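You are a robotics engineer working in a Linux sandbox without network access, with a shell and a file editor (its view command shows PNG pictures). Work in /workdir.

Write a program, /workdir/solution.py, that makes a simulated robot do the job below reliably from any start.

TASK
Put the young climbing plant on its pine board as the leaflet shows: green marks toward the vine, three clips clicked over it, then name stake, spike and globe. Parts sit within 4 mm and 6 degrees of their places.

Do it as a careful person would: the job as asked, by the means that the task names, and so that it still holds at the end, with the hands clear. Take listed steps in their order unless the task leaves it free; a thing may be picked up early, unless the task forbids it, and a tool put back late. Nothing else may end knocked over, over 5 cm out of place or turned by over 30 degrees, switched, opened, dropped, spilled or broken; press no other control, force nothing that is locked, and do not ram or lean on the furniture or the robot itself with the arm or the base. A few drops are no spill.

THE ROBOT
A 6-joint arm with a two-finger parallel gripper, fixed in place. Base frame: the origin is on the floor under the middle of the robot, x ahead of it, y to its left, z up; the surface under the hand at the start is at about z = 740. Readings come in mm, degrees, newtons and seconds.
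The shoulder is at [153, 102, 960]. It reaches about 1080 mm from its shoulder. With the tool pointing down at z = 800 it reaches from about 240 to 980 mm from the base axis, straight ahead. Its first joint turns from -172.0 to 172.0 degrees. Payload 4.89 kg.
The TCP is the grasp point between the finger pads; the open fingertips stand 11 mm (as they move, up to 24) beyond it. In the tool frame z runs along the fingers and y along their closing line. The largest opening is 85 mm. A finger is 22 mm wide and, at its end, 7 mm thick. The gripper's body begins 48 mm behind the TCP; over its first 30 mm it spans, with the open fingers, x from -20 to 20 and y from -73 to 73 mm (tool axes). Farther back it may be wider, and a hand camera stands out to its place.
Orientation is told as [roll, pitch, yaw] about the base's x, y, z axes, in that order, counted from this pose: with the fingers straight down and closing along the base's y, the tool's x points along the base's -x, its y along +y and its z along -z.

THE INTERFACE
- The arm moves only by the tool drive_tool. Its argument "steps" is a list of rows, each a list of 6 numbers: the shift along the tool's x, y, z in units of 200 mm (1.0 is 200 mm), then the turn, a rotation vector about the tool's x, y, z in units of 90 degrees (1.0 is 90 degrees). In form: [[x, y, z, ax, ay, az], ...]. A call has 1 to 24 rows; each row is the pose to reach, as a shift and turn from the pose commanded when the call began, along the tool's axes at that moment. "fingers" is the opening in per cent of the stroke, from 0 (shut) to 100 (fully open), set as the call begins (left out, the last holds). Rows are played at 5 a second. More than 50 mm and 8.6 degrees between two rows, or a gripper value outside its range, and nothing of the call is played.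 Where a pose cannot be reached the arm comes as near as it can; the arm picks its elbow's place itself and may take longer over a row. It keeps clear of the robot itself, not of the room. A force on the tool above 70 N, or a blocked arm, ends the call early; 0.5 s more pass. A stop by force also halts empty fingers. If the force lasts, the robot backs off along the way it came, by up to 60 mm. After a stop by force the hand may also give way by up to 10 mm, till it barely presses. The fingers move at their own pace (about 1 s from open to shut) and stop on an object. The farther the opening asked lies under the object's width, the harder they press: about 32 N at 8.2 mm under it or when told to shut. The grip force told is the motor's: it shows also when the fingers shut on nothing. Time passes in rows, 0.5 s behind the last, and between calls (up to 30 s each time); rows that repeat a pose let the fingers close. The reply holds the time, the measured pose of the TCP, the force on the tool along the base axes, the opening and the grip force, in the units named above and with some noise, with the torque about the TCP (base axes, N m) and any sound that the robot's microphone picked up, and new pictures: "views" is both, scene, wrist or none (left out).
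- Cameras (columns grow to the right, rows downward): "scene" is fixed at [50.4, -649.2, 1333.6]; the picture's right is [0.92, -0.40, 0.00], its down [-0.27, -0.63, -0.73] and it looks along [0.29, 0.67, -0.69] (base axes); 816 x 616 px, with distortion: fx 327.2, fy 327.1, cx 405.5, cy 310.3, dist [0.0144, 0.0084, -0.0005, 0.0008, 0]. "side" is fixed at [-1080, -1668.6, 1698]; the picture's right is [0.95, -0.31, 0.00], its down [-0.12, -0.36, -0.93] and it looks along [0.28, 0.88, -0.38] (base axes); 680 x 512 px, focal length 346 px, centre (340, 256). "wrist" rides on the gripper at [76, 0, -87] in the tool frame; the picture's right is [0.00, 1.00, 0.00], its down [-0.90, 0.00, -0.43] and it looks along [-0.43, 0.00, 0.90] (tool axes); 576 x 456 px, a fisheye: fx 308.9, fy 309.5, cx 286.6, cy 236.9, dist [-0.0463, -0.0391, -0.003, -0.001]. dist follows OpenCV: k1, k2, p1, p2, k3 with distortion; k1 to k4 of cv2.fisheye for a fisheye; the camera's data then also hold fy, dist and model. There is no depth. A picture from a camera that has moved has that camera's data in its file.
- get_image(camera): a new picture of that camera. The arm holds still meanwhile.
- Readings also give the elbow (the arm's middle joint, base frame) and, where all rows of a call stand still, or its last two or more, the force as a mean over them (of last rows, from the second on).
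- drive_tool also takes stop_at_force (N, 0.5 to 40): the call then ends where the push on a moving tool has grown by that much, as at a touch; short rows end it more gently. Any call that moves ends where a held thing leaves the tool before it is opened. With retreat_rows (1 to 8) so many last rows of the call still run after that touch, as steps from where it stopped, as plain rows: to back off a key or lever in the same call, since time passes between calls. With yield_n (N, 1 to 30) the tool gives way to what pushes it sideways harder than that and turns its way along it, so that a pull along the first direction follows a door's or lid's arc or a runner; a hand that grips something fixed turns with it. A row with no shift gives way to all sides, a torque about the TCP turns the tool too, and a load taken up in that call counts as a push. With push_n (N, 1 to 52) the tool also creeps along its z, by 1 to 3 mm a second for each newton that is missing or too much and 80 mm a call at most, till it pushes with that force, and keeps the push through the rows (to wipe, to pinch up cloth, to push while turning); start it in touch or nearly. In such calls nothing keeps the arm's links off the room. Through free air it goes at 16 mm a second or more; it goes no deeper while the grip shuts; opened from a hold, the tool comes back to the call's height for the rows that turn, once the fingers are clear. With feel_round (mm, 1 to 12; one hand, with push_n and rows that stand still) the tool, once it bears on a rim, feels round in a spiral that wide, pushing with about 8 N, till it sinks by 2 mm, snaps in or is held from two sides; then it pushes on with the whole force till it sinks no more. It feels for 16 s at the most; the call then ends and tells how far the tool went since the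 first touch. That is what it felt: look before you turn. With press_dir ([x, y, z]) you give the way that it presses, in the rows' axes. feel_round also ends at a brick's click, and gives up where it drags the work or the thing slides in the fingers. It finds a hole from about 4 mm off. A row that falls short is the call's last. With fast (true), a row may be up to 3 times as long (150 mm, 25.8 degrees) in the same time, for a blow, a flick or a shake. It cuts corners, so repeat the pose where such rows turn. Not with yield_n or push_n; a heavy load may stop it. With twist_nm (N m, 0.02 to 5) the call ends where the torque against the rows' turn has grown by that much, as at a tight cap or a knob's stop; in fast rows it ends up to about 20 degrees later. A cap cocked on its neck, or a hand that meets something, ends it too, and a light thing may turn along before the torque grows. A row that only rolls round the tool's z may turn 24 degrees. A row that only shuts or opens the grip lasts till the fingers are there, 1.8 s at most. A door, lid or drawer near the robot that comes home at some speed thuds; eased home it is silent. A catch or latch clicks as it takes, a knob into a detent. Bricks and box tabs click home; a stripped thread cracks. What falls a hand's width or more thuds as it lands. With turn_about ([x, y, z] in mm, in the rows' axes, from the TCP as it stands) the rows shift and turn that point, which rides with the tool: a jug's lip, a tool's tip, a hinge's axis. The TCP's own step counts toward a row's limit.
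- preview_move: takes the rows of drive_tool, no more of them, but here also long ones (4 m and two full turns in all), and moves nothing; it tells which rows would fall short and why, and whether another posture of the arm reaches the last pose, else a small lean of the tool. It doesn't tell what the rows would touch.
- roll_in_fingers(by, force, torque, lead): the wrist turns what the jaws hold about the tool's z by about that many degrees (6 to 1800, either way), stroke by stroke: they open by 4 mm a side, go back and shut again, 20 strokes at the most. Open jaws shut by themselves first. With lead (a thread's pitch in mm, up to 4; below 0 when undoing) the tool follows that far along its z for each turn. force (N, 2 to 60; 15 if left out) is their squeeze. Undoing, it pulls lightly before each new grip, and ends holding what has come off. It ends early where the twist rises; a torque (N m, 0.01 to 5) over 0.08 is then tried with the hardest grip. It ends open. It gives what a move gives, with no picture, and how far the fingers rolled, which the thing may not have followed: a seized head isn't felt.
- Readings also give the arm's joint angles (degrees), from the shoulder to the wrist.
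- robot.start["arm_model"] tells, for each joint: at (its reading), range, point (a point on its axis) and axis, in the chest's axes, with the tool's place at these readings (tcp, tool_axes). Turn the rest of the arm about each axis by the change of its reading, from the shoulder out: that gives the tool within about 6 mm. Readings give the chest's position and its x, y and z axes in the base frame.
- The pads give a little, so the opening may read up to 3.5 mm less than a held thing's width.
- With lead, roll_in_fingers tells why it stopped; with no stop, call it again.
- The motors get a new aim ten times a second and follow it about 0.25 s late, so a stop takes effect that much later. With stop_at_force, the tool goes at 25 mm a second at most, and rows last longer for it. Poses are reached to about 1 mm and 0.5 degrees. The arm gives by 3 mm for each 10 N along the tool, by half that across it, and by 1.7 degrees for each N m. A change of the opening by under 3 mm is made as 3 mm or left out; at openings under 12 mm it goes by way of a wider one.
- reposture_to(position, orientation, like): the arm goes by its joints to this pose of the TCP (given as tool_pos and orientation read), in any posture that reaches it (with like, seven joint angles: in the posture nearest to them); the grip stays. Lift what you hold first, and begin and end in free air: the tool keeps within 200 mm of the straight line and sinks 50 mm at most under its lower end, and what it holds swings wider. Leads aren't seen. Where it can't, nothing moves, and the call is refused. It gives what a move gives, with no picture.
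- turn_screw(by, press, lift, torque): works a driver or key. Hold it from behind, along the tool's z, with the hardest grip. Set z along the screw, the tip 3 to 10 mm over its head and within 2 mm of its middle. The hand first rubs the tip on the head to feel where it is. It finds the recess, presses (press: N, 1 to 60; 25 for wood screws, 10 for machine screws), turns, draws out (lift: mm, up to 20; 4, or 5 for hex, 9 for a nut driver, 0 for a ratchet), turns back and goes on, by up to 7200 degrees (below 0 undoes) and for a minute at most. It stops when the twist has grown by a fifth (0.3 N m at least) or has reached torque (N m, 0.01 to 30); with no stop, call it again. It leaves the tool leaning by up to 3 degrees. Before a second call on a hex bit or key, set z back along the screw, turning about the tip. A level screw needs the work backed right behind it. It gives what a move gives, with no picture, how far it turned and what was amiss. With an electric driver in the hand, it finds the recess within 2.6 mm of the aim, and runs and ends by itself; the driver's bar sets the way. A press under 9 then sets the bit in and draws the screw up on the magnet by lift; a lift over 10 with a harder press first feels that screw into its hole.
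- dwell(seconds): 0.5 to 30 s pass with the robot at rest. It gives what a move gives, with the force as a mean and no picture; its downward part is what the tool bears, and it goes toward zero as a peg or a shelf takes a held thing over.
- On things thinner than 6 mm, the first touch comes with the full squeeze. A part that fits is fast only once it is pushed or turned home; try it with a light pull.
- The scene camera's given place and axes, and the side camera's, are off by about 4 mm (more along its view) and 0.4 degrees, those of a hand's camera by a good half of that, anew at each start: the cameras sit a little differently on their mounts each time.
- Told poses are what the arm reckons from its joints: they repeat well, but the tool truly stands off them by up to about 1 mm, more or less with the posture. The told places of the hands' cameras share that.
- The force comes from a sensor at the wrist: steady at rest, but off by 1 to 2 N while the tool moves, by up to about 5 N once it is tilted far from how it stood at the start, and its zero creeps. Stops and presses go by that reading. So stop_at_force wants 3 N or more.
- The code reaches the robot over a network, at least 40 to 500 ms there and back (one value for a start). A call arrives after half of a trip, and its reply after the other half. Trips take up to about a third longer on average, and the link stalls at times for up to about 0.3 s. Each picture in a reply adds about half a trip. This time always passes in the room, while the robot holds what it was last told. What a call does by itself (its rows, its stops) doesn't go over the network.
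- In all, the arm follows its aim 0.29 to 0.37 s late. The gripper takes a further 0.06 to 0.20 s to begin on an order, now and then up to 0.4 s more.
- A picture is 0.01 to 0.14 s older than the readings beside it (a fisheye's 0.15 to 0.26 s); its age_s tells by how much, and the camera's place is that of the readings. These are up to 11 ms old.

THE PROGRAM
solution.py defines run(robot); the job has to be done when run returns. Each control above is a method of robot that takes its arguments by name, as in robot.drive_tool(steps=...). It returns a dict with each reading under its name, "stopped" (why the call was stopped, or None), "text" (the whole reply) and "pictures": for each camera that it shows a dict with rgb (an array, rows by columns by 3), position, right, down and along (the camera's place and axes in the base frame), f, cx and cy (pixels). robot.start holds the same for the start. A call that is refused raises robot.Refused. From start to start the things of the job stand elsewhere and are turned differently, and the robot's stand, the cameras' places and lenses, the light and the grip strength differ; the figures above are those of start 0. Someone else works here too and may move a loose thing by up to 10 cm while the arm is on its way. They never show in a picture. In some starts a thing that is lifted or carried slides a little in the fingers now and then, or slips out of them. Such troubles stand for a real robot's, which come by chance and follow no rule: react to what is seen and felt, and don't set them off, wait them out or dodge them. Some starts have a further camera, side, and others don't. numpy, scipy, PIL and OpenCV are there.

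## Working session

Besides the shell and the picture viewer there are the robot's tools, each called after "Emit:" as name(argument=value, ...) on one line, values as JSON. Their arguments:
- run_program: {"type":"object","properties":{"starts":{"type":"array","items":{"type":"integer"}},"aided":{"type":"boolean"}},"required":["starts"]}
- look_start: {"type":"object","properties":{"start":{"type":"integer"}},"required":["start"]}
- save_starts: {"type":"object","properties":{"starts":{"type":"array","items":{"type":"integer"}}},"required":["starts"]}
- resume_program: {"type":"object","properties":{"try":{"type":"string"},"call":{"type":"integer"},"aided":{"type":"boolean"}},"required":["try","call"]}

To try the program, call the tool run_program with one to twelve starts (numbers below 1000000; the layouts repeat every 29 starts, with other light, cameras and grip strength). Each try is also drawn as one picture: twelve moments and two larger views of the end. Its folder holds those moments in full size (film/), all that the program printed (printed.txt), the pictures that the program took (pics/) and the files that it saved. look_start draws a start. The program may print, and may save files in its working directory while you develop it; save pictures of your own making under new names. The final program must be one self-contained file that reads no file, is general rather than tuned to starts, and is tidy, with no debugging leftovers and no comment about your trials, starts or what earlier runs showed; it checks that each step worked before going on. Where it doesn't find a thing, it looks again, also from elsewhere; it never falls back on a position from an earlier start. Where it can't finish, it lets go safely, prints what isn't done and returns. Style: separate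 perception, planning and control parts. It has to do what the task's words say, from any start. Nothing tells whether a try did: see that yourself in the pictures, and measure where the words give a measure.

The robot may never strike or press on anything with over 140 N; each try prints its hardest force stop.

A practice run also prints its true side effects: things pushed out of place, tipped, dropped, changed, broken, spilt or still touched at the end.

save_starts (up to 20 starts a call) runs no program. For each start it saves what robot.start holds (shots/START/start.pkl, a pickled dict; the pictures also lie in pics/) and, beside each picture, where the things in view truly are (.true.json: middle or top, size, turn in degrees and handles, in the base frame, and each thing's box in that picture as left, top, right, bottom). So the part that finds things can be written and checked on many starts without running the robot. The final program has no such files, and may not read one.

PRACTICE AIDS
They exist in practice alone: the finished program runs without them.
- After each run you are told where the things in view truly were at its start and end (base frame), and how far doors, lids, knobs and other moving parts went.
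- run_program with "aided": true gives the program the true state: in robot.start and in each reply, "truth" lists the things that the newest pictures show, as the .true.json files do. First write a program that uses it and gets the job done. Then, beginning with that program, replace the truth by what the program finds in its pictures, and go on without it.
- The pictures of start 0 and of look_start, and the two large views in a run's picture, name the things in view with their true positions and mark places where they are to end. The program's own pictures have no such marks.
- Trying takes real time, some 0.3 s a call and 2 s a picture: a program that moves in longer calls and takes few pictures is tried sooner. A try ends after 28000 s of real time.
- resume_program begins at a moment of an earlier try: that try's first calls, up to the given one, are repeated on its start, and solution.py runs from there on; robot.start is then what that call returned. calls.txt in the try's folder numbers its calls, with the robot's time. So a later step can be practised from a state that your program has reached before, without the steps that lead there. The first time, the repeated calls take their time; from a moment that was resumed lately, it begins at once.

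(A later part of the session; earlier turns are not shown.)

```bash
cd /workdir; cat src/70_handling*
```

```text
# ======================================================================================
# Control: looking, picking and placing
# ======================================================================================

# Views for a close look: distance, heading and lean. The heading counts from a part's own where it has a front.
CLOSE_VIEWS = {"pot": [(220, 30, 0), (200, -50, 20)], "board": [(260, 0, 0)], "plant": [(250, 35, 25)],
               "clip": [(190, 0, -10)], "stake": [(190, -40, 20), (190, 40, 20)],
               "spike": [(210, 40, 10)], "globe": [(220, 40, 10)]}
# Views for a second look at a part in the pot; the heading counts from the pot's.
SIDE_VIEWS = [(215, 45, 35), (215, -45, 35)]
# Headings, from its bearing, and leans of the views round a spot where a part may lie in any way.
ROUND_VIEWS = [(65, 20), (0, -15), (-65, 20)]
SOIL_VIEWS = [(50, 35), (0, 20), (-50, 35)]


class Handler:
    """Moves the hand about, keeps the scene up to date from its camera, and picks and places parts."""

    def __init__(self, robot):
        self.arm = Arm(robot)
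        self.planner = Planner(Kinematics(robot.start))
        self.scene = Scene()
        self.origin, self.last_known, self.missed = None, {}, []
        self.lens = Lens(self.arm.pose.inverse() @ camera_pose(robot.start["pictures"]["wrist"]))

    @property
    def world(self):
        """The planner, up to date with the scene."""
        self.planner.learn(self.scene)
        return self.planner

    @property
    def known_world(self):
        """A planner that takes no heed of parts that are unaccounted for."""
        world = self.world.supposing(self.world.load)
        world.floor = MAT_TOP
        return world

    def travel(self, goal, opening=None):
        """Goes to a pose round the obstacles. False where there is no way."""
        narrowing = opening is not None and opening < self.arm.opening - 1
        if narrowing:
            self.arm.grip(opening)
        if self.world.floor > max(MAT_TOP, self.arm.aim.p[2] - 30):
            self.rise()
        rows = self.world.path(self.arm.aim, goal, max(self.arm.opening, opening or 0))
        if rows is None:
            return False
        options = {} if opening is None or narrowing else {"fingers": opening / 0.85}
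        if not self.arm.play(rows + [goal], **options):
            raise Trouble("the arm was held up")
        return True

    def rise(self):
        """Takes the hand up above everything, as straight as the known obstacles allow."""
        world, aim = self.known_world, self.arm.aim
        for reach, swing in ((np.clip(flat(aim.p), 400, 620), 0), (480, 0), (480, -25), (480, 25)):
            yaw = bearing(aim.p) + swing
            goal = Pose(reach * heading(yaw) + 1260 * Z, tool_axes(yaw))
            rows = world.room(goal, self.arm.opening) > 20 and world.path(aim, goal, self.arm.opening)
            if rows and self.arm.play(rows + [goal]):
                return
        raise Trouble("found no way up")

    def back_out(self):
        """Goes back the way it came till the hand has room."""
        world = self.known_world
        self.arm.retrace(lambda pose: world.room(pose, self.arm.opening, plenty=13) > 12)

    def withdraw(self):
        """Draws the hand slowly out from under whatever may lean on it."""
        goal = withdrawal(self.known_world, self.arm.aim, self.arm.opening)
        if goal is None:
            self.back_out()
        else:
            self.arm.line(goal, 12, stop_at_force=7)

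    def shed_plant(self):
        """Rises over an open part of the mat, and lays the plant down there for as long as it comes up on the hand."""
        arm, world = self.arm, self.known_world
        for high, low, aside in shedding_ways(world):
            up = arm.aim.shifted(170 * Z)
            if world.room_along([arm.aim, up, up], arm.opening) > 0:
                arm.line(up, 12)
            arm.play(world.path(arm.aim, high, arm.opening) or [], 15)
            first = arm.picture("scene"), arm.pose.p
            arm.line(arm.aim.shifted(120 * Z), 15)
            if not leaves_move_along(first, (arm.picture("scene"), arm.pose.p)):
                return
            arm.line(low, 12, stop_at_force=7)
            arm.line(Pose((*aside.p[:2], arm.aim.p[2]), aside.R), 12, stop_at_force=7, fingers=100 * (arm.opening < 40))

    def look(self, target=None):
        """A picture from here, in which the held part is refitted and the other parts are checked."""
        view = View(self.arm.picture(), self.lens, self.arm.pose, self.arm.opening)
        if self.scene.held:
            self.scene.weigh(view)
        if self.scene.mat is not None:
            self.scene.follow(view, target)
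        return view

    def look_at(self, point, distance, yaw, lean, target=None):
        """A picture of a point from the best free viewpoint near the wished one; None where there is none."""
        opening = None if self.scene.held else 85
        poses = viewpoints(self.world, point, distance, yaw, lean, opening or self.arm.opening)
        poses = (pose for pose in poses if target in (None, "pot") or self.scene.in_sight(target, pose(CAMERA_PLACE), point))
        for pose in itertools.islice(poses, 4):
            if self.travel(pose, opening):
                return self.look(target)
        return None

    def survey(self, swing=0.0):
        """Pictures of the whole mat from above."""
        mat = self.scene.mat
        sides = sorted((-300, -100, 100, 300), reverse=bool(mat.local(self.arm.aim.p)[1] > 0))
        views = [self.look_at(mat((130, side, 0)), 530, mat.yaw + swing, 0) for side in sides]
        return [view for view in views if view]

    def look_round(self, name, point):
        """Pictures of a point from three sides, past what may hide it."""
        distance, pot = 190 + 0.8 * SHAPES[kind_of(name)].reach, self.scene.poses.get("pot")
        on_pot = name != "pot" and pot is not None and flat(point - pot.p) < POT_RADIUS and point[2] > pot.p[2] + SOIL - 20
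        wishes = [(distance, (pot.yaw if on_pot else bearing(point)) + yaw, lean) for yaw, lean in (SOIL_VIEWS if on_pot else ROUND_VIEWS)]
        views = [self.look_at(point, *wish, name) or self.look_at(point, *wish) for wish in wishes]
        return [view for view in views if view]

    def search(self, name):
        """Finds a part anywhere on the bench, first where it was lost, and from other directions while it stays hidden."""
        lost = self.last_known.pop(name, None)
        for swing in (0, -40, 40):
            views = self.survey(swing)
            if lost is not None and not swing:
                views += self.look_round(name, lost)
            if views and self.scene.refind(name, views, [None] if lost is None else [lost, None]):
                return
        raise Trouble(f"could not find the {name}")

    def look_closely(self, name):
        """The usual close pictures of a part, and whether they all show it at its believed pose."""
        scene, views = self.scene, []
        in_pot = name in scene.potted or name == "pot" and scene.potted
        for distance, yaw, lean in SIDE_VIEWS if in_pot else CLOSE_VIEWS[kind_of(name)]:
            pose, point = scene.poses["pot" if in_pot else name], scene.landmark(name)
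            front = pose.yaw if in_pot or name in ("plant", "stake") and pose.tilt < 30 else bearing(point)
            view = self.look_at(point, distance, front + yaw, lean, name)
            if view is not None:
                views.append(view)
                if not scene.track(name, views):
                    return [view], False
        return views, bool(views)

    def locate(self, name, thorough=False):
        """Close pictures that agree on where a part is; follows it where it has been moved or has fallen."""
        scene = self.scene
        for _ in range(5):
            if name not in scene.poses:
                self.search(name)
            point = scene.landmark(name)
            views, seen = self.look_closely(name)
            if seen and scene.is_plain(name) and not thorough:
                return views
            if name in scene.potted:
                scene.potted.remove(name)
            if not seen and views and scene.find(name, views, point) and flat(scene.landmark(name) - point) > 12:
                continue
            views += self.look_round(name, point)
            share = scene.shares[name] if views and scene.track(name, views) else 0.0
            if not (views and scene.refind(name, views, [point], share)):
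                self.search(name)
            elif flat(scene.landmark(name) - point) < 50:
                return views
        raise Trouble(f"could not get a clear look at the {name}")

    def options(self, name, grasps):
        """Ways to take a part; one in the pot only as it was put in."""
        part = self.scene.poses[name]
        if name not in self.scene.potted:
            return pick_options(self.world, name, part, grasps)
        front = seat_of(name, self.scene.poses).R[:, 0]
        return [option for option in pick_options(self.world, name, part, grasps, PARTS) if (part @ option[0]).R[:, 0] @ front > 0.97]

    def pick(self, name, views, options):
        """Grasps and lifts a part. False, with the hand clear and empty, where it wasn't there as expected."""
        scene, arm = self.scene, self.arm
        for stance, grasp, _ in sorted(options, key=lambda option: self.missed.count(option[1]) // 2)[:4]:
            planned = scene.poses[name]
            if self.travel(planned @ stance @ grasp.standoff, grasp.spread):
                break
        else:
            raise Trouble(f"found no way to the {name}")
        if not scene.track(name, views + [self.look(name)], 3.0):
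            self.missed.append(grasp)
            return False
        if planned.gap_to(scene.poses[name])[0] > 6:
            return False
        part, standoff = scene.poses[name] @ stance, arm.aim
        tool = part @ grasp.pose
        if self.world.supposing(**{name: None}).room(tool, grasp.spread, ["floor", *scene.potted, "pot"]) < 0:
            return False
        arm.settle(tool.toward(part @ grasp.standoff, 0.35))
        arm.line(tool.backed(-grasp.dip), 5, stop_at_force=5)
        if arm.pose.gap_to(tool)[0] > 3 or not -grasp.give < arm.grip(grasp.shut) - grasp.width < 2.5:
            self.missed.append(grasp)
            arm.grip(grasp.spread)
            arm.line(standoff, 12)
            return False
        self.missed.clear()
        arm.watch_grip(grasp.shut, grasp.width - grasp.give)
        scene.lifted(name, grasp.pose.inverse(), grasp in GRASPS["clip"])
        self.origin = part
        if not arm.line(lift_of(self.world, arm.aim, upward_of(name, part), arm.opening), 10):
            raise Trouble(f"the {name} did not come up")
        self.look()
        return True

    def take(self, name):
        """Picks a part up in a grasp that can seat it, first shifting it or its neighbour where need be."""
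        misses = 0
        for _ in range(7):
            views = self.locate(name, thorough=misses > 1)
            seat = seat_of(name, self.scene.poses)
            options = self.options(name, [grasp for grasp in GRASPS[kind_of(name)] if entry_room(self.world, name, seat, grasp) > 0])
            if best_room(options) < ROOMY and self.make_room(name, best_room(options), views):
                continue
            if not options:
                raise Trouble(f"the {name} cannot be grasped where it is")
            if self.pick(name, views, options):
                return
            misses += 1
        raise Trouble(f"could not pick up the {name}")

    def make_room(self, name, room, views=None):
        """Tries to move a hemmed-in or fallen part, or else its neighbour, to a better place. False where that would not help."""
        scene = self.scene
        other = name not in scene.potted and part_to_shift(self.world, name, scene.loose, room)
        if other:
            views = views if views and other == name else self.locate(other)
            options = shifting_options(self.world, other, scene.poses[other])
            if options and self.pick(other, views, options):
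                self.set_aside()
        return bool(other)

    def set_aside(self):
        """Stands the held part up, or lays it on a free spot, or else back where it was."""
        scene, name = self.scene, self.scene.held
        seats = (seat for ready in ((True, False) if name == "plant" else (True,))
                 for seat in itertools.islice(standing_seats(self.world, name, scene.hold, self.arm.opening, ready), 6))
        seat = next((seat for seat in seats if self.travel(self.tool_for(seat @ STOWING.outside[0]))), None)
        if seat and self.insert(STOWING, functools.partial(self.sight_stand, scene.mat.inverse() @ seat), potted=False):
            return
        spots = free_spots(self.world, scene.poses["pot"], name, scene.hold, self.arm.opening) if kind_of(name) in STANCES else ()
        if not any(self.put_down(spot) for spot in itertools.chain(itertools.islice(spots, 6), [self.origin])):
            raise Trouble(f"found no place to put down the {name}")

    def sight_stand(self, stand, view):
        """A seat in a holder on the mat, from a fresh fit of that holder."""
        self.scene.fit_holders(view, self.scene.mat(stand.p))
        return self.scene.mat @ stand

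    def put_down(self, spot):
        """Lowers the held part till it bears, and lets go. False where the way isn't free."""
        scene, arm = self.scene, self.arm
        upward = upward_of(scene.held, spot)
        if not self.travel(self.tool_for(spot.shifted(50 * upward))):
            return False
        self.look()
        if self.world.supposing().room(self.tool_for(spot), arm.opening + 14, ["floor"]) < 1:
            return False
        arm.settle(self.tool_for(spot.shifted(35 * upward)))
        arm.line(self.tool_for(spot), 5, stop_at_force=4)
        arm.release(arm.opening + 14)
        scene.released(arm.pose @ scene.hold)
        arm.line(arm.aim.backed(55), 12)
        return True

    def tool_for(self, part):
        """The tool pose that brings the held part to a pose."""
        return part @ self.scene.hold.inverse()

    def insert(self, entry, sight, potted=True):
        """From the first pose of an entry, leads the held part to the seat that `sight` gives, and lets go of it there.

        False where it does not go in.
        """
        scene, arm = self.scene, self.arm
        seat = sight(self.look())
        if not self.can_lead(seat, entry):
            return False
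        for pose in entry.outside[1:]:
            arm.settle(self.tool_for(seat @ pose))
        for nudge in entry.nudges:
            seat = sight(self.look())
            if not self.can_lead(seat, entry):
                return False
            passed = [self.tool_for(seat @ entry.outside[-1].shifted(nudge))]
            arm.settle(passed[0])
            for pose in entry.inside:
                if not arm.line(self.tool_for(seat @ pose.shifted(nudge)), 4, stop_at_force=4.5):
                    break
                passed.append(arm.aim)
            if self.is_home(seat, entry, sight):
                part = arm.pose @ scene.hold
                arm.release(arm.opening + entry.slack)
                scene.released(part, potted)
                arm.line(entry.way_out(arm.aim, seat), 12)
                return True
            for pose in passed[::-1]:
                arm.line(pose, 6)
        return False

    def can_lead(self, seat, entry):
        """Whether the arm's links stay free on the way to a seat, the way the part now sits in the fingers."""
        world = self.world.supposing()
        tools = [self.tool_for(seat @ pose) for pose in (entry.outside[-1], entry.inside[-1])]
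        return all(world.kin.joints(tool, 4) is not None
                   and world.room(tool, self.arm.opening, list(world.things), world.kin.joints(tool, 4), 1) > 0 for tool in tools)

    def is_home(self, seat, entry, sight):
        """Whether the held part has gone deep enough; a clip is looked at for that."""
        if self.scene.held not in CLIPS:
            return entry.home[0] < seat.local((self.arm.pose @ self.scene.hold).p)[2] < entry.home[1]
        x, y, z = sight(self.look()).local((self.arm.pose @ self.scene.hold).p)
        return x > -4.5 and abs(y) < 2 and abs(z) < 3
```

```bash
cd /workdir; cat src/90_job* src/60_control*
```

```text
# ======================================================================================
# The job
# ======================================================================================

class Job(Handler):
    """The steps of the leaflet, each checked before the next."""

    def __init__(self, robot):
        super().__init__(robot)
        self.done, self.trouble = [], None

    def find_bench(self):
        """Rises above everything and finds the mat and the parts."""
        arm, scene, views = self.arm, self.scene, []
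        arm.line(Pose((*arm.aim.p[:2], max(1200, arm.aim.p[2])), arm.aim.R), 30, fingers=100)
        first = float(np.clip(bearing(arm.aim.p), -35, 55))
        for yaw in [first] + sorted((-40, 10, 60), key=lambda yaw: abs(yaw - first))[1:]:
            if self.travel(Pose(500 * heading(yaw) + 1260 * Z, tool_axes(yaw))):
                views.append(self.look())
                mat, score = find_mat(views)
                if score > 0.7:
                    break
        if not views or score < 0.35:
            raise Trouble("could not find the mat")
        self.lens.cast = colour_cast(views, mat)
        scene.mat = mat
        views = self.survey()
        self.lens.centre_on_pads(views)
        scene.fit_mat(views, 12.0)
        self.lens.cast = colour_cast(views, scene.mat)
        scene.leaflet = find_leaflet(views, scene.mat)
        missing = [name for name in PARTS if not scene.find(name, views)]
        for name in missing:
            if name in UNSEEN_FLOORS:
                self.search(name)
        self.locate("pot")

    def turn_pot(self):
        """Turns the pot by its rim till the arm can reach every step of the job."""
        arm, scene = self.arm, self.scene
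        for leeway in (4, 4, 3, 2, 1, 0):
            pot = scene.poses["pot"]
            goal = best_pot_pose(self.world, pot)
            shift, turn = pot.gap_to(goal)
            if shift < 8 and (turn < 1.5 or turn < 4 and stays_in_reach(self.world, pot, leeway)):
                return
            stroke = rim_stroke(self.world, pot, goal)
            if stroke is None or not self.travel(stroke[0].backed(55), RIM_SPREAD):
                raise Trouble("found no way to turn the pot")
            if scene.track("pot", [self.look("pot")]) and pot.gap_to(scene.poses["pot"])[0] < 4:
                arm.line(stroke[0], 6, stop_at_force=5)
                if 2 < arm.grip(0) < 9:
                    held = arm.pose.inverse() @ pot
                    arm.play(stroke[1:] + stroke[-1:])
                    scene.place("pot", arm.pose @ held)
                arm.grip(RIM_SPREAD)
                arm.line(arm.aim.backed(55), 15)
            self.locate("pot")
        raise Trouble("the pot would not turn")

    def clear_round_pot(self):
        """Moves those parts into the open that would be hard to take once board and plant stand in the pot."""
        poses = self.scene.poses
        for name in CLIPS + ROUND:
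            for _ in range(3):
                if name not in poses or flat(poses[name].p - poses["pot"].p) > 260:
                    break
                room = best_room(pick_options(once_planted(self.world, poses["pot"]), name, poses[name], GRASPS[kind_of(name)]))
                if room >= ROOMY or not self.make_room(name, room):
                    break

    def sight_seat(self, name, view):
        """The seat of a part, from a fresh fit of what it goes into; the pot can only be fitted from above its soil."""
        scene, parent = self.scene, parent_of(name)
        seen = not overlooks(view.tool, scene.poses["pot"]) or scene.track("pot", [view], 3.0)
        if parent != "pot":
            seen = scene.track(parent, [view], 4.0)
        if not seen:
            raise Moved(f"the {parent} is not where it was")
        return seat_of(name, scene.poses)

    def seat(self, name):
        """Takes a part, puts it in its place and looks whether it sits there; a crooked one is set a second time."""
        scene, entry = self.scene, ENTRIES[kind_of(name)]
        for again in (False, True):
            if name in scene.potted and self.sits(name):
                return
            if scene.held != name:
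                self.take(name)
            if not overlooks(self.tool_for(seat_of(name, scene.poses) @ entry.outside[0]), scene.poses["pot"]):
                self.locate("pot")
            if not self.travel(self.tool_for(seat_of(name, scene.poses) @ entry.outside[0])):
                raise Trouble(f"found no way to bring the {name} to the pot")
            if not self.insert(entry, functools.partial(self.sight_seat, name)):
                raise Trouble(f"the {name} does not go in")
        if not self.sits(name):
            print(f"The {name} may sit crooked.")

    def sits(self, name):
        """Whether a part that has been let go in the pot is within its tolerance, by one view or, in doubt, by more."""
        scene, views = self.scene, []
        for wish in [None] + SIDE_VIEWS:
            view = self.look(name) if wish is None else self.look_at(scene.landmark(name), wish[0], scene.poses["pot"].yaw + wish[1], wish[2], name)
            if view is None:
                continue
            scene.track("pot", [view], 3.0)
            if parent_of(name) != "pot":
                scene.track(parent_of(name), [view], 4.0)
            if scene.track(name, views + [view]):
                views.append(view)
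                shift, turn = misfit(name, scene.poses)
                if name in CLIPS + ROUND or shift < 3.8 and turn < (3.5 if len(views) == 1 else 5.0):
                    return True
        if not views:
            self.last_known[name] = scene.landmark(name)
            scene.forget(name)
            raise Trouble(f"the {name} is not in its place")
        return False

    def easiest_clip(self, name):
        """Gives the name of the next clip to the loose one that is easiest to take."""
        def ease(other):
            rooms = [[room for _, _, room in self.options(other, grasps)] for grasps in (GRASPS["clip"], SHIFTING_GRASPS["clip"][:6])]
            return 2 * min(max(rooms[0], default=0), 10) + min(max(rooms[1], default=0), 10)

        loose = [other for other in CLIPS if other in self.scene.poses and other not in self.scene.potted]
        if name in loose:
            self.scene.swap(name, max(loose, key=ease))

    def click(self, name):
        """Squeezes a seated clip and the board together till the clip snaps home."""
        scene, pinch = self.scene, PINCHES[name]
        for checked in (False, True, True):
            standoffs = (pinch.standoff, pinch.pose.backed(42), pinch.pose.backed(32))
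            if not any(self.travel(seat_of(name, scene.poses) @ standoff, pinch.spread) for standoff in standoffs):
                raise Trouble(f"found no way to squeeze {name}")
            view = self.look()
            self.sight_seat(name, view)
            if (scene.track(name, [view], 3.0) or checked) and self.squeeze(pinch_pose(name, scene.poses), pinch):
                return scene.place(name, seat_of(name, scene.poses))
            self.sits(name)
        raise Trouble(f"{name} did not click")

    def squeeze(self, tool, pinch):
        """Goes in from the standoff, squeezes harder step by step and comes out again. Whether a snap was heard."""
        arm = self.arm
        standoff, heard = arm.aim, len(arm.sounds)
        arm.settle(tool.backed(30))
        arm.line(tool, 5, stop_at_force=5)
        for depth in (3.5, 7, 10.5, 14) if arm.pose.gap_to(tool)[0] < 3 else ():
            if not arm.has_heard("snap", heard):
                arm.grip(pinch.width - depth)
        arm.grip(pinch.spread)
        arm.line(standoff, 12)
        return arm.has_heard("snap", heard)

    def fit_clip(self, name):
        if name not in self.scene.potted:
            if self.scene.held != name:
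                self.easiest_clip(name)
            self.seat(name)
        self.click(name)

    def attempt(self, label, step, *names):
        """Runs a step; after trouble, gets clear and runs it again."""
        for _ in range(5):
            try:
                self.recover()
                step(*names)
                self.done.append(label)
                return
            except Trouble as trouble:
                print(f"{label}: {trouble}")
                self.trouble = trouble
        raise self.trouble

    def recover(self):
        """Gets clear after trouble, if there was any, and brings the scene up to date."""
        scene, trouble, self.trouble = self.scene, self.trouble, None
        if trouble is None:
            return
        if isinstance(trouble, Dropped):
            return self.get_clear_of_dropped()
        self.back_out()
        if "pot" in scene.poses and (isinstance(trouble, Moved) or not scene.held):
            self.locate("pot")
            if isinstance(trouble, Moved) and assembly_room(self.world, scene.poses["pot"]) < 0:
                if scene.held:
                    self.set_aside()
                self.turn_pot()

    def get_clear_of_dropped(self):
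        """Draws the hand away from a part that has left the fingers, and notes where to look for that."""
        arm, scene, name = self.arm, self.scene, self.scene.held
        last = arm.pose @ scene.hold
        seat = seat_of(name, scene.poses) if parent_of(name) in scene.poses else None
        seated = seat is not None and flat(last.p - seat.p) < 6
        scene.released(seat if seated else None, seated)
        middle = last(SHAPES[kind_of(name)].centre)
        over_pot = flat(middle - scene.poses["pot"].p) < POT_RADIUS
        self.last_known[name] = np.append(middle[:2], MAT_TOP + 30 + SOIL * over_pot)
        if name in ("board", "plant") and not seated:
            self.withdraw()
            if name == "plant":
                self.shed_plant()
        else:
            arm.grip(GRASPS[kind_of(name)][0].width + ENTRIES[kind_of(name)].slack)
            self.back_out()

    def work(self):
        self.attempt("look", self.find_bench)
        self.attempt("pot", self.turn_pot)
        self.attempt("clearing", self.clear_round_pot)
        for name in PARTS[1:]:
            self.attempt(name, self.fit_clip if name in CLIPS else self.seat, name)

    def let_go(self):
        """Lowers the held part where it is till it bears, and opens the fingers."""
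        arm = self.arm
        arm.line(Pose((*arm.aim.p[:2], MAT_TOP), arm.aim.R), 5, stop_at_force=4)
        arm.release(arm.opening + 14)
        self.scene.released(arm.pose @ self.scene.hold)
        self.back_out()

    def stand_clear(self):
        """Puts down whatever is still held, and takes the hand up and away."""
        first = self.get_clear_of_dropped if isinstance(self.trouble, Dropped) else self.back_out
        self.trouble = None
        for step, holding in ((first, False), (self.set_aside, True), (self.let_go, True), (self.rise, False)):
            try:
                if self.scene.held or not holding:
                    step()
            except Dropped:
                self.scene.released(None)
            except Trouble as trouble:
                print(f"Standing clear: {trouble}")


def run(robot):
    job = Job(robot)
    try:
        job.work()
    except Trouble:
        print("Not done:", ", ".join(name for name in PARTS[1:] if name not in job.done))
    job.stand_clear()


# ======================================================================================
# Control: moving the arm and the fingers
# ======================================================================================

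class Trouble(Exception):
    """A step did not work out."""


class Dropped(Trouble):
    """What the fingers held has left them."""


class Moved(Trouble):
    """The pot is no longer where it was."""


class Arm:
    """Drives the robot by poses in the base frame and keeps its latest readings."""

    def __init__(self, robot):
        self.robot = robot
        self.reply = robot.start
        self.aim = self.pose
        self.trail = []
        self.sounds = []
        self.empty_under = None

    @property
    def pose(self):
        turn = Rotation.from_euler("xyz", self.reply["orientation"], degrees=True).as_matrix()
        return Pose(self.reply["tool_pos"], turn @ TOOL_DOWN)

    @property
    def opening(self):
        return float(self.reply["grip_width"])

    def _note(self, reply):
        self.reply = {**self.reply, **reply}
        self.sounds += [line[6:].strip() for line in reply["text"].splitlines() if line.startswith("heard:")]

    def has_heard(self, word, since):
        return any(word in sound for sound in self.sounds[since:])

    def _check_grip(self):
        if self.empty_under is not None and self.opening < self.empty_under:
            self.empty_under = None
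            raise Dropped("it slipped out of the fingers")

    def picture(self, camera="wrist"):
        self._note(self.robot.get_image(camera=camera))
        self._check_grip()
        return self.reply["pictures"][camera]

    def play(self, poses, step=49.0, **options):
        """Plays poses as rows of at most `step`. False where the call was stopped or fell short."""
        poses = [row for a, b in zip([self.aim] + poses, poses) for row in a.steps_to(b, step)]
        for first in range(0, len(poses), 24):
            part = [self.aim] + poses[first:first + 24]
            rows = [np.r_[self.aim.local(pose.p) / 200, vec_of(self.aim.R.T @ pose.R) / 90].tolist() for pose in part[1:]]
            try:
                self._note(self.robot.drive_tool(steps=rows, **options))
            except self.robot.Refused as refusal:
                raise Trouble(f"a move was refused: {refusal}") from refusal
            gaps = np.array([self.pose.gap_to(pose) for pose in part])
            arrived = not self.reply["stopped"] and np.all(gaps[-1] < (8, 4))
            self.aim = part[-1] if arrived else self.pose
            self.trail += part[:np.argmin(gaps @ (1, 3))]
            self._check_grip()
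            if not arrived:
                return False
        return True

    def line(self, goal, step=20.0, **options):
        """A straight move in rows of at most `step`."""
        return self.play([goal, goal], step, **options)

    def settle(self, goal, step=15.0):
        """A straight move through free air that ends with the readings on the goal."""
        for _ in range(3):
            if not self.line(goal, step):
                raise Trouble("the arm was held up")
            self.aim = self.pose
            shift, turn = self.aim.gap_to(goal)
            if shift < 0.35 and turn < 0.2:
                break

    def retrace(self, is_clear):
        """Goes back the way it came, up to the first pose that is clear."""
        way = [self.aim]
        while self.trail and len(way) < 40 and not is_clear(way[-1]):
            way.append(self.trail.pop())
        rest = list(self.trail)
        self.play(way[1:], 12)
        self.trail = rest

    def grip(self, opening):
        self.play([self.aim] * 4, fingers=float(np.clip(opening / 0.85, 0, 100)))
        return self.opening

    def watch_grip(self, asked, narrowest):
        """From now on, fingers that close under the load's narrowest width, or as far as was asked of them, have lost it."""
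        self.empty_under = max(min(self.opening - 3, narrowest), asked + 0.8)

    def release(self, opening):
        self.empty_under = None
        self.grip(opening)
```

```bash
cd /workdir; cat dev/mk.sh; cat dev/ed.py; awk 'length>120' src/*.py | wc -l; awk 'length>130' src/*.py | wc -l; grep -n '.\{126,\}' src/*.py | cut -c1-200
```

```text
#!/bin/bash
# mk.sh [experiment]: dev/lib.py and solution.py from src/
cd /workdir; cat $(ls src/[0-8]*.py) dev/devlib.py > dev/lib.py
if [ -n "$1" ]; then cat dev/lib.py dev/$1.py > solution.py; else cat src/*.py > solution.py; fi
def sub(f,a,b,n=1):
    f='/workdir/'+f; s=open(f).read(); assert s.count(a)>=1,(f,a); s=s.replace(a,b) if n==0 else s.replace(a,b,n); open(f,'w').write(s)
def cut(f,a,b,new):
    f='/workdir/'+f; s=open(f).read(); i=s.index(a); j=s.index(b,i) if b else len(s); open(f,'w').write(s[:i]+new+s[j:])
G,PA,VI,SE,SC,AR,WO,PL,CO,HA,JO=['src/'+x+'.py' for x in '10_geometry 20_parts 30_vision 35_search 37_scene 40_arm 45_world 50_plans 60_control 70_handling 90_job'.split()]
83
28
src/20_parts.py:149:    "spike": coloured("clay", [turned([(3.5, 0), (4.3, 2), (11.5, 56)]), turned([(14, 55.5), (15, 57), (15, 77), (14, 78)])]),
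src/30_vision.py:41:        near = cv2.circle(np.zeros(shades.shape[:2]), tuple(places[-1].astype(int).tolist()), int(290 * picture["f"] / local[2]), 1, -1)
src/30_vision.py:79:        self.level = float(np.median(np.log(self.rgb[height // 10:height * 6 // 10:3, width // 6:-width // 6:3].mean(axis=2) + 14)))
src/30_vision.py:256:                shown[shown] = ~screen.hides(place.local(eye), place.local(world[shown] + side * scale * outward[shown]), 3.0)
src/35_search.py:45:    "stake": [(Pose((-44, 0, 4.25), rot_y(72.8) @ rot_z(-90)), 6.0, CLUES["stake"]), (Pose((-44, 0, 1), rot_y(90)), 6.0, CLUES["stake"])],
src/35_search.py:132:    """The middle of the lower edge of the leaflet that leans behind the mat, x away from the mat; None where it doesn't show."""
src/36_volume.py:5:    "board": [("pale", mirrored([(0, 9, level) for level in range(12, 400, 20) if np.abs(np.subtract(NOTCHES, level)).min() > 10])),
src/36_volume.py:10:    "clip": [("plastic", extruded(mirrored([(-19, 4, 0), (-11, 4, 0), (-5, 9, 0), (2, 14.5, 0), (11, 15, 0), (19, 15, 0)])[:, :2], -5, 5))],
src/36_volume.py:47:        return ((shown >= 2) & (shown >= seen - (seen > 3)) & (self.spots[..., 2] > ground(self.spots) - self.step)).reshape(self.size)
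src/36_volume.py:55:        fields = [ndimage.distance_transform_edt(~solid, self.step).astype(np.float32) if solid.any() else None for solid in solids]
src/36_volume.py:63:                    gaps = ndimage.map_coordinates(field, np.moveaxis(spots - self.low, -1, 0) / self.step, order=1, cval=cap)
src/36_volume.py:67:        seeds = [(random.choice(self.spots.reshape(-1, 3)[solid.ravel()], 25000), random.choice(np.subtract(points, centre), 25000))
src/36_volume.py:79:                other_turns = Rotation.from_rotvec(random.normal(size=places.shape) * swing * 0.6, degrees=True).as_matrix() @ turns
src/37_scene.py:15:        "stake": (0.5, 0.5, 0.3, 0.7, 1.0, 2.0), "spike": (0.4, 0.4, 0.8, 0.7, 0.7, 0.01), "globe": (0.6, 0.6, 1.0, 1.5, 1.5, 0.01)}
src/37_scene.py:196:        """Searches the whole bench, or the surroundings of a point, for a part that rests as usual; its share has to beat `bar`."""
src/37_scene.py:199:        guesses = [(score, guess) for score, guess in chart.guesses(kind, 8 if kind in ("clip", "stake") else 3) if score > 0.25]
src/37_scene.py:205:        return self._choose(name, guesses, lambda guess: self.fit_resting(name, views, guess, 7.0), max(bar, CONVINCING[kind] + 0.1))
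src/37_scene.py:212:        volume = Volume(views, self.mat, np.append(middle - half, -MAT_THICK), np.append(middle + half, top), self.screens(name))
src/37_scene.py:220:        """The pose near some places (None: anywhere) that explains the views best, upright or fallen, unless `share` is better."""
src/37_scene.py:240:                sunk = points[np.all(np.abs(points[:, :2]) < np.add(MAT_HALF, 30), axis=1), 2].min(initial=0) < -MAT_THICK - 6
src/40_arm.py:19:        """The joint angles for a pose of the TCP, or None where it is out of reach even with the limits widened by `give`."""
src/40_arm.py:121:        finger = [(np.vstack([round_bar(knuckle, outer, 6.5), [(half + 8, self.tip - 16), (half + 14, self.tip - 16)]]), 13.5),
src/45_world.py:90:        leaflet = np.max([0.58 * height - 0.81 * depth - 3, height - 285, np.abs(side) - (235 if self.leaflet else math.inf)], axis=0)
src/50_plans.py:70:    return Grasp((one + other) / 2 + ahead + height * Z, 0, tool_axes(yaw, lean, roll), width, width + 12, 25, give=width - 29)
src/50_plans.py:92:             + [span_grasp(*ends, lean, roll) for lean in (0, 20, -20, 40, -40, 52, -52) for ends in CLIP_DIAGONALS for roll in (0, 180)]
src/50_plans.py:93:             + [span_grasp(*ends, lean, roll, 5.5) for lean in (52, -52) for ends in CLIP_DIAGONALS[2:] for roll in (0, 180)]),
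src/50_plans.py:94:    "stake": ([flat_stake_grasp(level, lean, roll) for level, lean in ((72, 75), (76, 105), (50, 75), (53, 105), (72, 55), (76, 125),
src/50_plans.py:95:                                                                       (53, 125), (76, 142), (72, 40), (30, 105), (30, 130)) for roll in (0, 180)]
src/50_plans.py:96:              + [Grasp((0, -13, 74), 6, tool_axes(90, lean, roll), 2.0, 24, give=1.2) for lean in (73, 50, 95, 30, 115) for roll in (0, 180)]),
src/50_plans.py:97:    "spike": [Grasp((0, 0, 67), 7, tool_axes(0, lean, roll), 29.4, 48, 24) for lean in (45, 70, 20, 95, 0, 120) for roll in (0, 180)],
src/50_plans.py:98:    "globe": [Grasp((0, 0, 72), 10, tool_axes(0, lean, roll), 47.6, 66, 43) for lean in (62, 35, 85, 10, 110, 135) for roll in (0, 180)],
src/50_plans.py:103:             + [site for side in (1, -1) for site in (((15, side * 15, 2.5), 90, 0, 3.3), ((7, side * 13.5, 2.5), 0, 0, 28.0),
src/50_plans.py:107:    "stake": [((0, 0, 74), 90, 0, 46.0), ((0, 0, 48), 90, 0, 12.0), ((0, 0, 81), 0, 0, 2.0), ((0, 16, 74), 0, 0, 2.0), ((0, -16, 74), 0, 0, 2.0)],
src/50_plans.py:127:# How else a part may be taken to stand: round ones turned at will, a clip upside down, the stake reversed or tipped in its holder.
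src/50_plans.py:130:STANCES["stake"] = [Pose((0, 0, 12), rot_x(bank) @ rot_z(turn)) @ Pose((0, 0, -12)) for turn in (0, 180) for bank in (0, -6, 6)]
src/50_plans.py:307:    return poses[int(np.argmax([room if min(rooms[:k + 1]) > min(rooms[0], 3) - 1 else -1e9 for k, room in enumerate(rooms)]))]
src/50_plans.py:321:                merit = min(room, 12) + ease / 15 - abs(q[5]) / 120 - 6 * rank / max(len(grasps), 10) - 0.4 * (stance.tilt % 180)
src/50_plans.py:339:    brushing = planner.supposing(**{other: thing.shrunk(5) for other, thing in planner.things.items() if other in ("pot", "plant")})
src/70_handling.py:125:        wishes = [(distance, (pot.yaw if on_pot else bearing(point)) + yaw, lean) for yaw, lean in (SOIL_VIEWS if on_pot else ROUND_VIEWS)]
src/70_handling.py:182:        return [option for option in pick_options(self.world, name, part, grasps, PARTS) if (part @ option[0]).R[:, 0] @ front > 0.97]
src/70_handling.py:224:            options = self.options(name, [grasp for grasp in GRASPS[kind_of(name)] if entry_room(self.world, name, seat, grasp) > 0])
src/70_handling.py:235:        """Tries to move a hemmed-in or fallen part, or else its neighbour, to a better place. False where that would not help."""
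src/70_handling.py:253:        spots = free_spots(self.world, scene.poses["pot"], name, scene.hold, self.arm.opening) if kind_of(name) in STANCES else ()
src/70_handling.py:318:                   and world.room(tool, self.arm.opening, list(world.things), world.kin.joints(tool, 4), 1) > 0 for tool in tools)
src/90_job.py:70:                room = best_room(pick_options(once_planted(self.world, poses["pot"]), name, poses[name], GRASPS[kind_of(name)]))
src/90_job.py:105:            view = self.look(name) if wish is None else self.look_at(scene.landmark(name), wish[0], scene.poses["pot"].yaw + wish[1], wish[2], name)
src/90_job.py:125:            rooms = [[room for _, _, room in self.options(other, grasps)] for grasps in (GRASPS["clip"], SHIFTING_GRASPS["clip"][:6])]
```

```bash
cd /workdir; cat src/10_geometry.py src/20_parts.py
```

```text
import copy
import functools
import itertools
import math

import cv2
import numpy as np
from scipy import ndimage
from scipy.spatial import ConvexHull, cKDTree
from scipy.spatial.transform import Rotation

# ======================================================================================
# Geometry (millimetres and degrees throughout)
# ======================================================================================

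X, Y, Z = np.eye(3)
TOOL_DOWN = np.diag([-1.0, 1.0, -1.0])


def unit(v):
    v = np.asarray(v, float)
    return v / np.linalg.norm(v, axis=-1, keepdims=True)


def wrap(angle):
    return (angle + 180.0) % 360.0 - 180.0


def heading(yaw):
    return np.array([math.cos(math.radians(yaw)), math.sin(math.radians(yaw)), 0.0])


def bearing(v):
    return math.degrees(math.atan2(v[1], v[0]))


def flat(v):
    return float(math.hypot(v[0], v[1]))


def rot_x(angle):
    c, s = math.cos(math.radians(angle)), math.sin(math.radians(angle))
    return np.array([[1, 0, 0], [0, c, -s], [0, s, c]])


def rot_y(angle):
    c, s = math.cos(math.radians(angle)), math.sin(math.radians(angle))
    return np.array([[c, 0, s], [0, 1, 0], [-s, 0, c]])


def rot_z(angle):
    c, s = math.cos(math.radians(angle)), math.sin(math.radians(angle))
    return np.array([[c, -s, 0], [s, c, 0], [0, 0, 1]])


def rot_vec(vector):
    return cv2.Rodrigues(np.radians(np.asarray(vector, float)))[0]


def vec_of(rotation):
    return Rotation.from_matrix(rotation).as_rotvec(degrees=True)


def tool_axes(yaw, lean=0.0, roll=0.0):
    """Fingers pointing down, leaned forward along yaw, then rolled about themselves."""
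    return rot_z(yaw) @ rot_y(-lean) @ TOOL_DOWN @ rot_z(roll)


class Pose:
    """A rigid frame: origin p, axes as the columns of R."""

    def __init__(self, p=(0, 0, 0), R=None):
        self.p = np.array(p, float)
        self.R = np.eye(3) if R is None else np.array(R, float)

    @staticmethod
    def upright(x, y, z, yaw=0.0):
        return Pose((x, y, z), rot_z(yaw))

    def __matmul__(self, other):
        return Pose(self.p + self.R @ other.p, self.R @ other.R)

    def __call__(self, points):
        return np.asarray(points, float) @ self.R.T + self.p

    def local(self, points):
        return (np.asarray(points, float) - self.p) @ self.R

    def inverse(self):
        return Pose(-self.R.T @ self.p, self.R.T)

    def shifted(self, by):
        return Pose(self.p + by, self.R)

    def backed(self, distance):
        """Drawn back along the frame's own z."""
        return self.shifted(-distance * self.R[:, 2])

    def nudged(self, six):
        """Shifted along and turned about the frame's own axes."""
        return self @ Pose(six[:3], rot_vec(six[3:]))

    def toward(self, other, share):
        turn = vec_of(self.R.T @ other.R)
        return Pose(self.p + share * (other.p - self.p), self.R @ rot_vec(share * turn))

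    def gap_to(self, other):
        cosine = (np.trace(self.R.T @ other.R) - 1) / 2
        return float(np.linalg.norm(other.p - self.p)), math.degrees(math.acos(np.clip(cosine, -1, 1)))

    def steps_to(self, other, step):
        """Evenly spaced poses up to another, at most `step` apart and turning gently."""
        shift, turn = self.gap_to(other)
        count = max(1, math.ceil(shift / step), math.ceil(turn / min(8.3, step / 2)))
        return [self.toward(other, (k + 1) / count) for k in range(count)]

    @property
    def yaw(self):
        return bearing(self.R[:, 0])

    @property
    def tilt(self):
        return math.degrees(math.acos(np.clip(self.R[2, 2], -1, 1)))


def spaced(corners, step):
    """Points along a polyline, at most `step` apart."""
    corners = np.asarray(corners, float)
    runs = [np.linspace(a, b, max(1, math.ceil(np.linalg.norm(b - a) / step)), endpoint=False)
            for a, b in zip(corners, corners[1:])]
    return np.vstack(runs + [corners[-1:]])


def box_points(low, high, step):
    axes = [np.linspace(a, b, math.ceil((b - a) / step) + 1) for a, b in zip(low, high)]
    return np.stack(np.meshgrid(*axes), axis=-1).reshape(-1, 3)


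def ring_points(radius, z, count, centre=(0, 0)):
    turn = np.linspace(0, 2 * np.pi, count, endpoint=False)
    return np.column_stack([centre[0] + radius * np.cos(turn), centre[1] + radius * np.sin(turn), np.full(count, float(z))])


def extruded(outline, low, high, axis=2):
    """The corners of a convex outline drawn out along an axis."""
    return np.vstack([np.insert(np.array(outline, float), axis, level, axis=1) for level in (low, high)])


def turned(profile, count=24):
    """The corners of a convex body of revolution about z, from (radius, z) pairs."""
    return np.vstack([ring_points(radius, z, count) for radius, z in profile])


def rod(a, b, radius):
    """The corners of a round rod."""
    along = unit(np.subtract(b, a))
    side = unit(np.cross(along, Y if abs(along[1]) < 0.8 else X))
    ring = ring_points(radius, 0, 10) @ np.array([side, np.cross(along, side), along])
    return np.vstack([ring + a, ring + b])


def skin(pieces, step):
    """Points about `step` apart on the faces of convex pieces."""
    points = []
    for piece in pieces:
        for a, b, c in piece[ConvexHull(piece).simplices]:
            count = math.ceil(1.5 * max(np.linalg.norm(a - b), np.linalg.norm(a - c), np.linalg.norm(b - c)) / step)
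            u, v = np.triu_indices(count + 1)
            points.append(a + np.outer(u, b - a) / count + np.outer(count - v, c - a) / count)
    points = np.vstack(list(pieces) + points)
    return points[np.unique(np.round(points / step), axis=0, return_index=True)[1]]


class Blob:
    """An obstacle: points that each stand for a small ball, grouped in cells for speed."""

    CELL = 30.0

    def __init__(self, points, radius):
        self.points = np.asarray(points, float)
        self.radius = np.broadcast_to(np.asarray(radius, float), len(self.points))
        self.centre = (self.points.min(axis=0) + self.points.max(axis=0)) / 2
        self.reach = np.linalg.norm(self.points - self.centre, axis=1).max() + self.radius.max()
        self.cell = np.unique(np.round(self.points / self.CELL), axis=0, return_inverse=True)[1].ravel()
        members = [self.cell == cell for cell in range(self.cell.max() + 1)]
        self.hubs = np.array([self.points[member].mean(axis=0) for member in members])
        spans = np.linalg.norm(self.points - self.hubs[self.cell], axis=1) + self.radius
        self.spans = np.array([spans[member].max() for member in members])
        self.tree, self.frame = cKDTree(self.points), Pose()

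    def placed(self, pose):
        other = copy.copy(self)
        other.points, other.centre, other.hubs = pose(self.points), pose(self.centre), pose(self.hubs)
        other.frame = pose @ self.frame
        return other

    def shrunk(self, by):
        other = copy.copy(self)
        other.radius = self.radius - by
        return other

    def joined(self, other):
        return Blob(np.vstack([self.points, other.points]), np.r_[self.radius, other.radius])

    def distance(self, points):
        gap, index = self.tree.query(self.frame.local(points))
        return gap - self.radius[index]

    def least(self, distance, limit):
        """The least value of a distance function on this obstacle, or `limit` where that is lower."""
        near = (distance(self.hubs) - self.spans < limit)[self.cell]
        return min(limit, (distance(self.points[near]) - self.radius[near]).min()) if near.any() else limit


# ======================================================================================
# The kit: shapes of its parts, and where each belongs
# ======================================================================================
# Mat: origin in the middle of its top, x away from the robot; it carries wooden holders.
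# Pot: origin under its middle, x from the round hole toward the board's slot.
# Board: origin at its tip, z toward its top, green marks on the -x face.
# Plant: origin under the root plug, the vine on the +x side.
# Clip: origin in its middle, the tab on the -x side, the arms toward +x.
# Stake, spike, globe: origin at the tip, z up; the stake's plate faces -x.

MAT_TOP, MAT_THICK, MAT_HALF = 749.0, 9.0, (160.0, 420.0)
POT_RIM, POT_RADIUS, SOIL = 125.0, 77.0, 109.0
NOTCHES = (145.0, 215.0, 285.0)
BOARD_IN_POT = Pose((30, 0, 30))
PLANT_IN_POT = Pose((-16, 0, 62))
STAKE_IN_POT = Pose((-30, 47.2, 75))
SPIKE_IN_POT = Pose((-28.6, -47.2, 55))
GLOBE_IN_SPIKE = Pose((0, 0, 40))
STAKE_IN_HOLDER = Pose((-91, -350, 4))
CLIP_HOME = -13.0
CLIPS = ("clip 1", "clip 2", "clip 3")
ROUND = ("spike", "globe")
PARTS = ("pot", "board", "plant") + CLIPS + ("stake",) + ROUND

VINE = [(10, 0, 50), (24.5, 0, 70), (35, 0, 84), (36.3, 0, 104), (36.3, 0, 200), (36, 0, 285)]
STALKS = [[(30, 0, 80), (31, 10, 91), (33, 22, 104), (34, 34, 114), (36, 48, 125)],
          [(36, 0, 218), (36, 10, 226), (35, 21, 235), (33, 32, 240), (33, 44, 244)],
          [(36, 0, 285), (34, 6, 297), (32, 13, 305), (31, 21, 312)],
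          [(30, 0, 80), (31, -10, 91), (32, -20, 101), (36, -30, 109), (41, -41, 116)],
          [(36, 0, 148), (35, -10, 158), (34, -21, 170), (33, -32, 179), (34, -49, 190)],
          [(36, 0, 285), (35, -8, 291), (34, -18, 299), (33, -27, 304), (32, -40, 308)]]
# Each leaf: base, tip, reach of its upper half, reach of its lower half, bow of its midrib.
LEAVES = [[(36, 48, 127), (19, 120, 78), (-3, 16, 22), (-25.5, -14, -17), (2, 0, 3)],
          [(33, 44, 244), (19, 127, 181), (-6, 20, 25), (-31.5, -16, -17.5), (2, 0, 6)],
          [(30.5, 21.5, 312.5), (22, 67.5, 335), (-1, -6.5, 13.5), (-15, 3.5, -11.5), (0, -4.5, 0)],
          [(41, -40, 117.5), (36, -109, 79), (-2, -14.5, 22.5), (-25, 7, -15), (2, -1, 5)],
          [(34.5, -49.5, 191), (23, -128, 140), (-6, -13, 26), (-31, 15, -22), (2.5, 0, 5)],
          [(32, -40, 308), (20, -117, 260), (-2, -14.5, 26.5), (-28, 15.5, -18), (0, 0, 4.5)]]


def kind_of(name):
    return name.split()[0]


def parent_of(name):
    """What a part is put into."""
    return "board" if name in CLIPS else "spike" if name == "globe" else "pot"


def seat_of(name, poses):
    """Where a part belongs, given the pot and what is in it so far."""
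    pot = poses["pot"]
    if name in CLIPS:
        return poses["board"] @ Pose((CLIP_HOME, 0, NOTCHES[CLIPS.index(name)]))
    if name in ROUND:
        seat = Pose(poses["spike"](GLOBE_IN_SPIKE.p) if name == "globe" else pot(SPIKE_IN_POT.p), pot.R)
        return seat @ Pose(R=rot_z(-21))
    return pot @ {"board": BOARD_IN_POT, "plant": PLANT_IN_POT, "stake": STAKE_IN_POT}[name]


def misfit(name, poses):
    """How far a part is from its place, and by how much it is turned."""
    error = seat_of(name, poses).inverse() @ poses[name]
    return float(np.linalg.norm(error.p)), error.tilt if name in ROUND else Pose().gap_to(error)[1]


def leaf_lines(leaf, count=11):
    """The midrib and the two edges of a leaf."""
    base, tip, upper, lower, bow = np.array(leaf, float)
    s = np.linspace(0, 1, count)[:, None]
    width = np.abs(np.sin(np.pi * s ** 0.8)) ** 0.9
    midrib = base + s * (tip - base) + 4 * s * (1 - s) * bow
    return midrib, midrib + width * upper, midrib + width * lower


def leaf_points(leaf):
    midrib, upper, lower = leaf_lines(leaf, 19)
    return np.vstack([spaced(rib, 6.0) for rib in zip(upper, midrib, lower)])


def board_pieces():
    levels = [(0, 7), (16, 15)]
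    for notch in NOTCHES:
        levels += [(notch - 8.75, 15), (notch - 8.75, 13), (notch + 8.75, 13), (notch + 8.75, 15)]
    levels += [(400, 15)]
    pieces = []
    for low, high in zip(levels, levels[1:]):
        if high[0] > low[0]:
            cuts = spaced([low, high], 32.0)
            pieces += [extruded([(-u, a), (u, a), (v, b), (-v, b)], -6, 6, 0) for (a, u), (b, v) in zip(cuts, cuts[1:])]
    return pieces


def clip_pieces():
    half = [[(-7, 6), (-7, 12), (-2.5, 16.6), (-0.5, 16.6), (-0.5, 9.3), (-3.5, 6)],
            [(-0.5, 9.3), (-0.5, 16.6), (6.3, 16.6), (6.3, 9.3)],
            [(6.3, 13.3), (6.3, 16.6), (21, 16.6), (21, 13.3)]]
    outlines = [[(-21, -6), (-21, 6), (-3.5, 6), (-3.5, -6)]] + half + [np.array(outline) * (1, -1) for outline in half]
    return [extruded(outline, -7, 7) for outline in outlines]


def leaf_pieces(leaf):
    midrib, upper, lower = leaf_lines(leaf, 7)
    return [np.vstack([midrib, edge, midrib + (0.3, 0, 0.3)]) for edge in (upper, lower)]


def pot_walls():
    profile = [(75, 0, SOIL), (76, 0, SOIL), (72.5, 0, POT_RIM - 2), (72.5, 0, POT_RIM), (POT_RADIUS, 0, POT_RIM)]
    ribs = [np.array(profile) @ rot_z(yaw).T for yaw in range(0, 361, 15)]
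    return [turned([(60, 0), (72, SOIL)])] + [np.vstack(pair) for pair in zip(ribs, ribs[1:])]


def patch(x, y, half_x, half_y, z, height=0.05):
    """A flat rectangle, such as the mouth of a slot, or a block."""
    return extruded([(x + u * half_x, y + v * half_y) for u in (-1, 1) for v in (-1, 1)], z, z + height)


def disc(x, y, radius, z):
    return turned([(radius, z), (radius, z + 0.05)], 24 + int(radius) // 2) + (x, y, 0)


def coloured(colour, pieces):
    return [(colour, piece) for piece in pieces]


PLUG = turned([(20, 0), (25.8, 51)], 36)
BALL = turned([(24 * math.sin(a), 72 - 24 * math.cos(a)) for a in np.radians(np.arange(7.5, 180, 15))])
MARKS = [extruded([(u * 12, notch + v * 5.75) for u in (-1, 1) for v in (-1, 1)], -6.05, -6, 0)
         for notch in NOTCHES]
HOLES = [patch(30.1, 0, 6.7, 15.7, SOIL), disc(-16.1, 0, 26.5, SOIL),
         patch(-30, 47.2, 3.75, 7.75, SOIL), disc(-28.6, -47.2, 12.65, SOIL)]
HOLDERS = [patch(-110, 90, 24, 6, 0, 12), patch(-110, 330, 24, 6, 0, 12), patch(-91, -350, 12, 17, 0, 22),
           turned([(31.5, 0), (31.5, 20)]) + (31, 251, 0), turned([(17, 0), (17, 34)]) + (40, -190, 0),
           turned([(14.5, 0), (14.5, 30)]) + (40, -291, 0)]
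PIECES = {
    "holders": coloured("wood", HOLDERS),
    "open pads": coloured("dark", [patch(0, side * 43.6, 11, 0.72, -24.9, 37) for side in (-1, 1)]),
    "leaflet": [("print", extruded([(-8, 0), (3, 0), (210, 290), (204, 290)], -228, 228, 1))],
    "mat": [("grey", patch(0, 0, *MAT_HALF, -0.05))],
    "pot": coloured("hole", HOLES) + [("soil", disc(0, 0, 73.5, SOIL))] + coloured("wall", pot_walls()),
    "board": coloured("pale", board_pieces()) + coloured("green", MARKS),
    "plant": ([("dark", PLUG)] + coloured("green", [rod(a, b, 2.8) for a, b in zip(VINE, VINE[1:])])
              + coloured("leaf", [piece for leaf in LEAVES for piece in leaf_pieces(leaf)])),
    "clip": coloured("green", clip_pieces()),
    "stake": coloured("pale", [extruded([(-2, 0), (2, 0), (6, 5), (6, 60), (-6, 60), (-6, 5)], -1, 1, 0),
                               extruded([(-23, 60), (23, 60), (23, 88), (-23, 88)], -1, 1, 0)]),
    "spike": coloured("clay", [turned([(3.5, 0), (4.3, 2), (11.5, 56)]), turned([(14, 55.5), (15, 57), (15, 77), (14, 78)])]),
    "globe": coloured("blue", [turned([(4.5, 0), (6.5, 3), (6.7, 50)]), BALL]),
}

BLOBS = {name: Blob(skin([piece for _, piece in PIECES[name]], 4.5), 0.5) for name in ("clip", "stake", "spike", "globe")}
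BLOBS["stake"] = Blob(BLOBS["stake"].points * (0, 1, 1), 1.0)
BLOBS["board"] = Blob(skin(board_pieces(), 7.0), 1.0)
BLOBS["pot"] = (Blob(turned(np.linspace((60, 0), (72, SOIL), 12), 44), 1.0)
                .joined(Blob(turned([(74, POT_RIM - 9), (75, POT_RIM - 2)], 80), 2.0)))
FOLIAGE = (Blob(np.vstack([spaced(stalk, 4.0) for stalk in STALKS]), 2.0)
           .joined(Blob(np.vstack([leaf_points(leaf) for leaf in LEAVES]), 0.0)))
BLOBS["plant"] = Blob(skin([PLUG], 7.0), 0.5).joined(Blob(spaced(VINE, 4.0), 3.2)).joined(FOLIAGE)
HOLDER_BLOBS = [Blob(skin([holder], 6.0), 1.0) for holder in HOLDERS]
```

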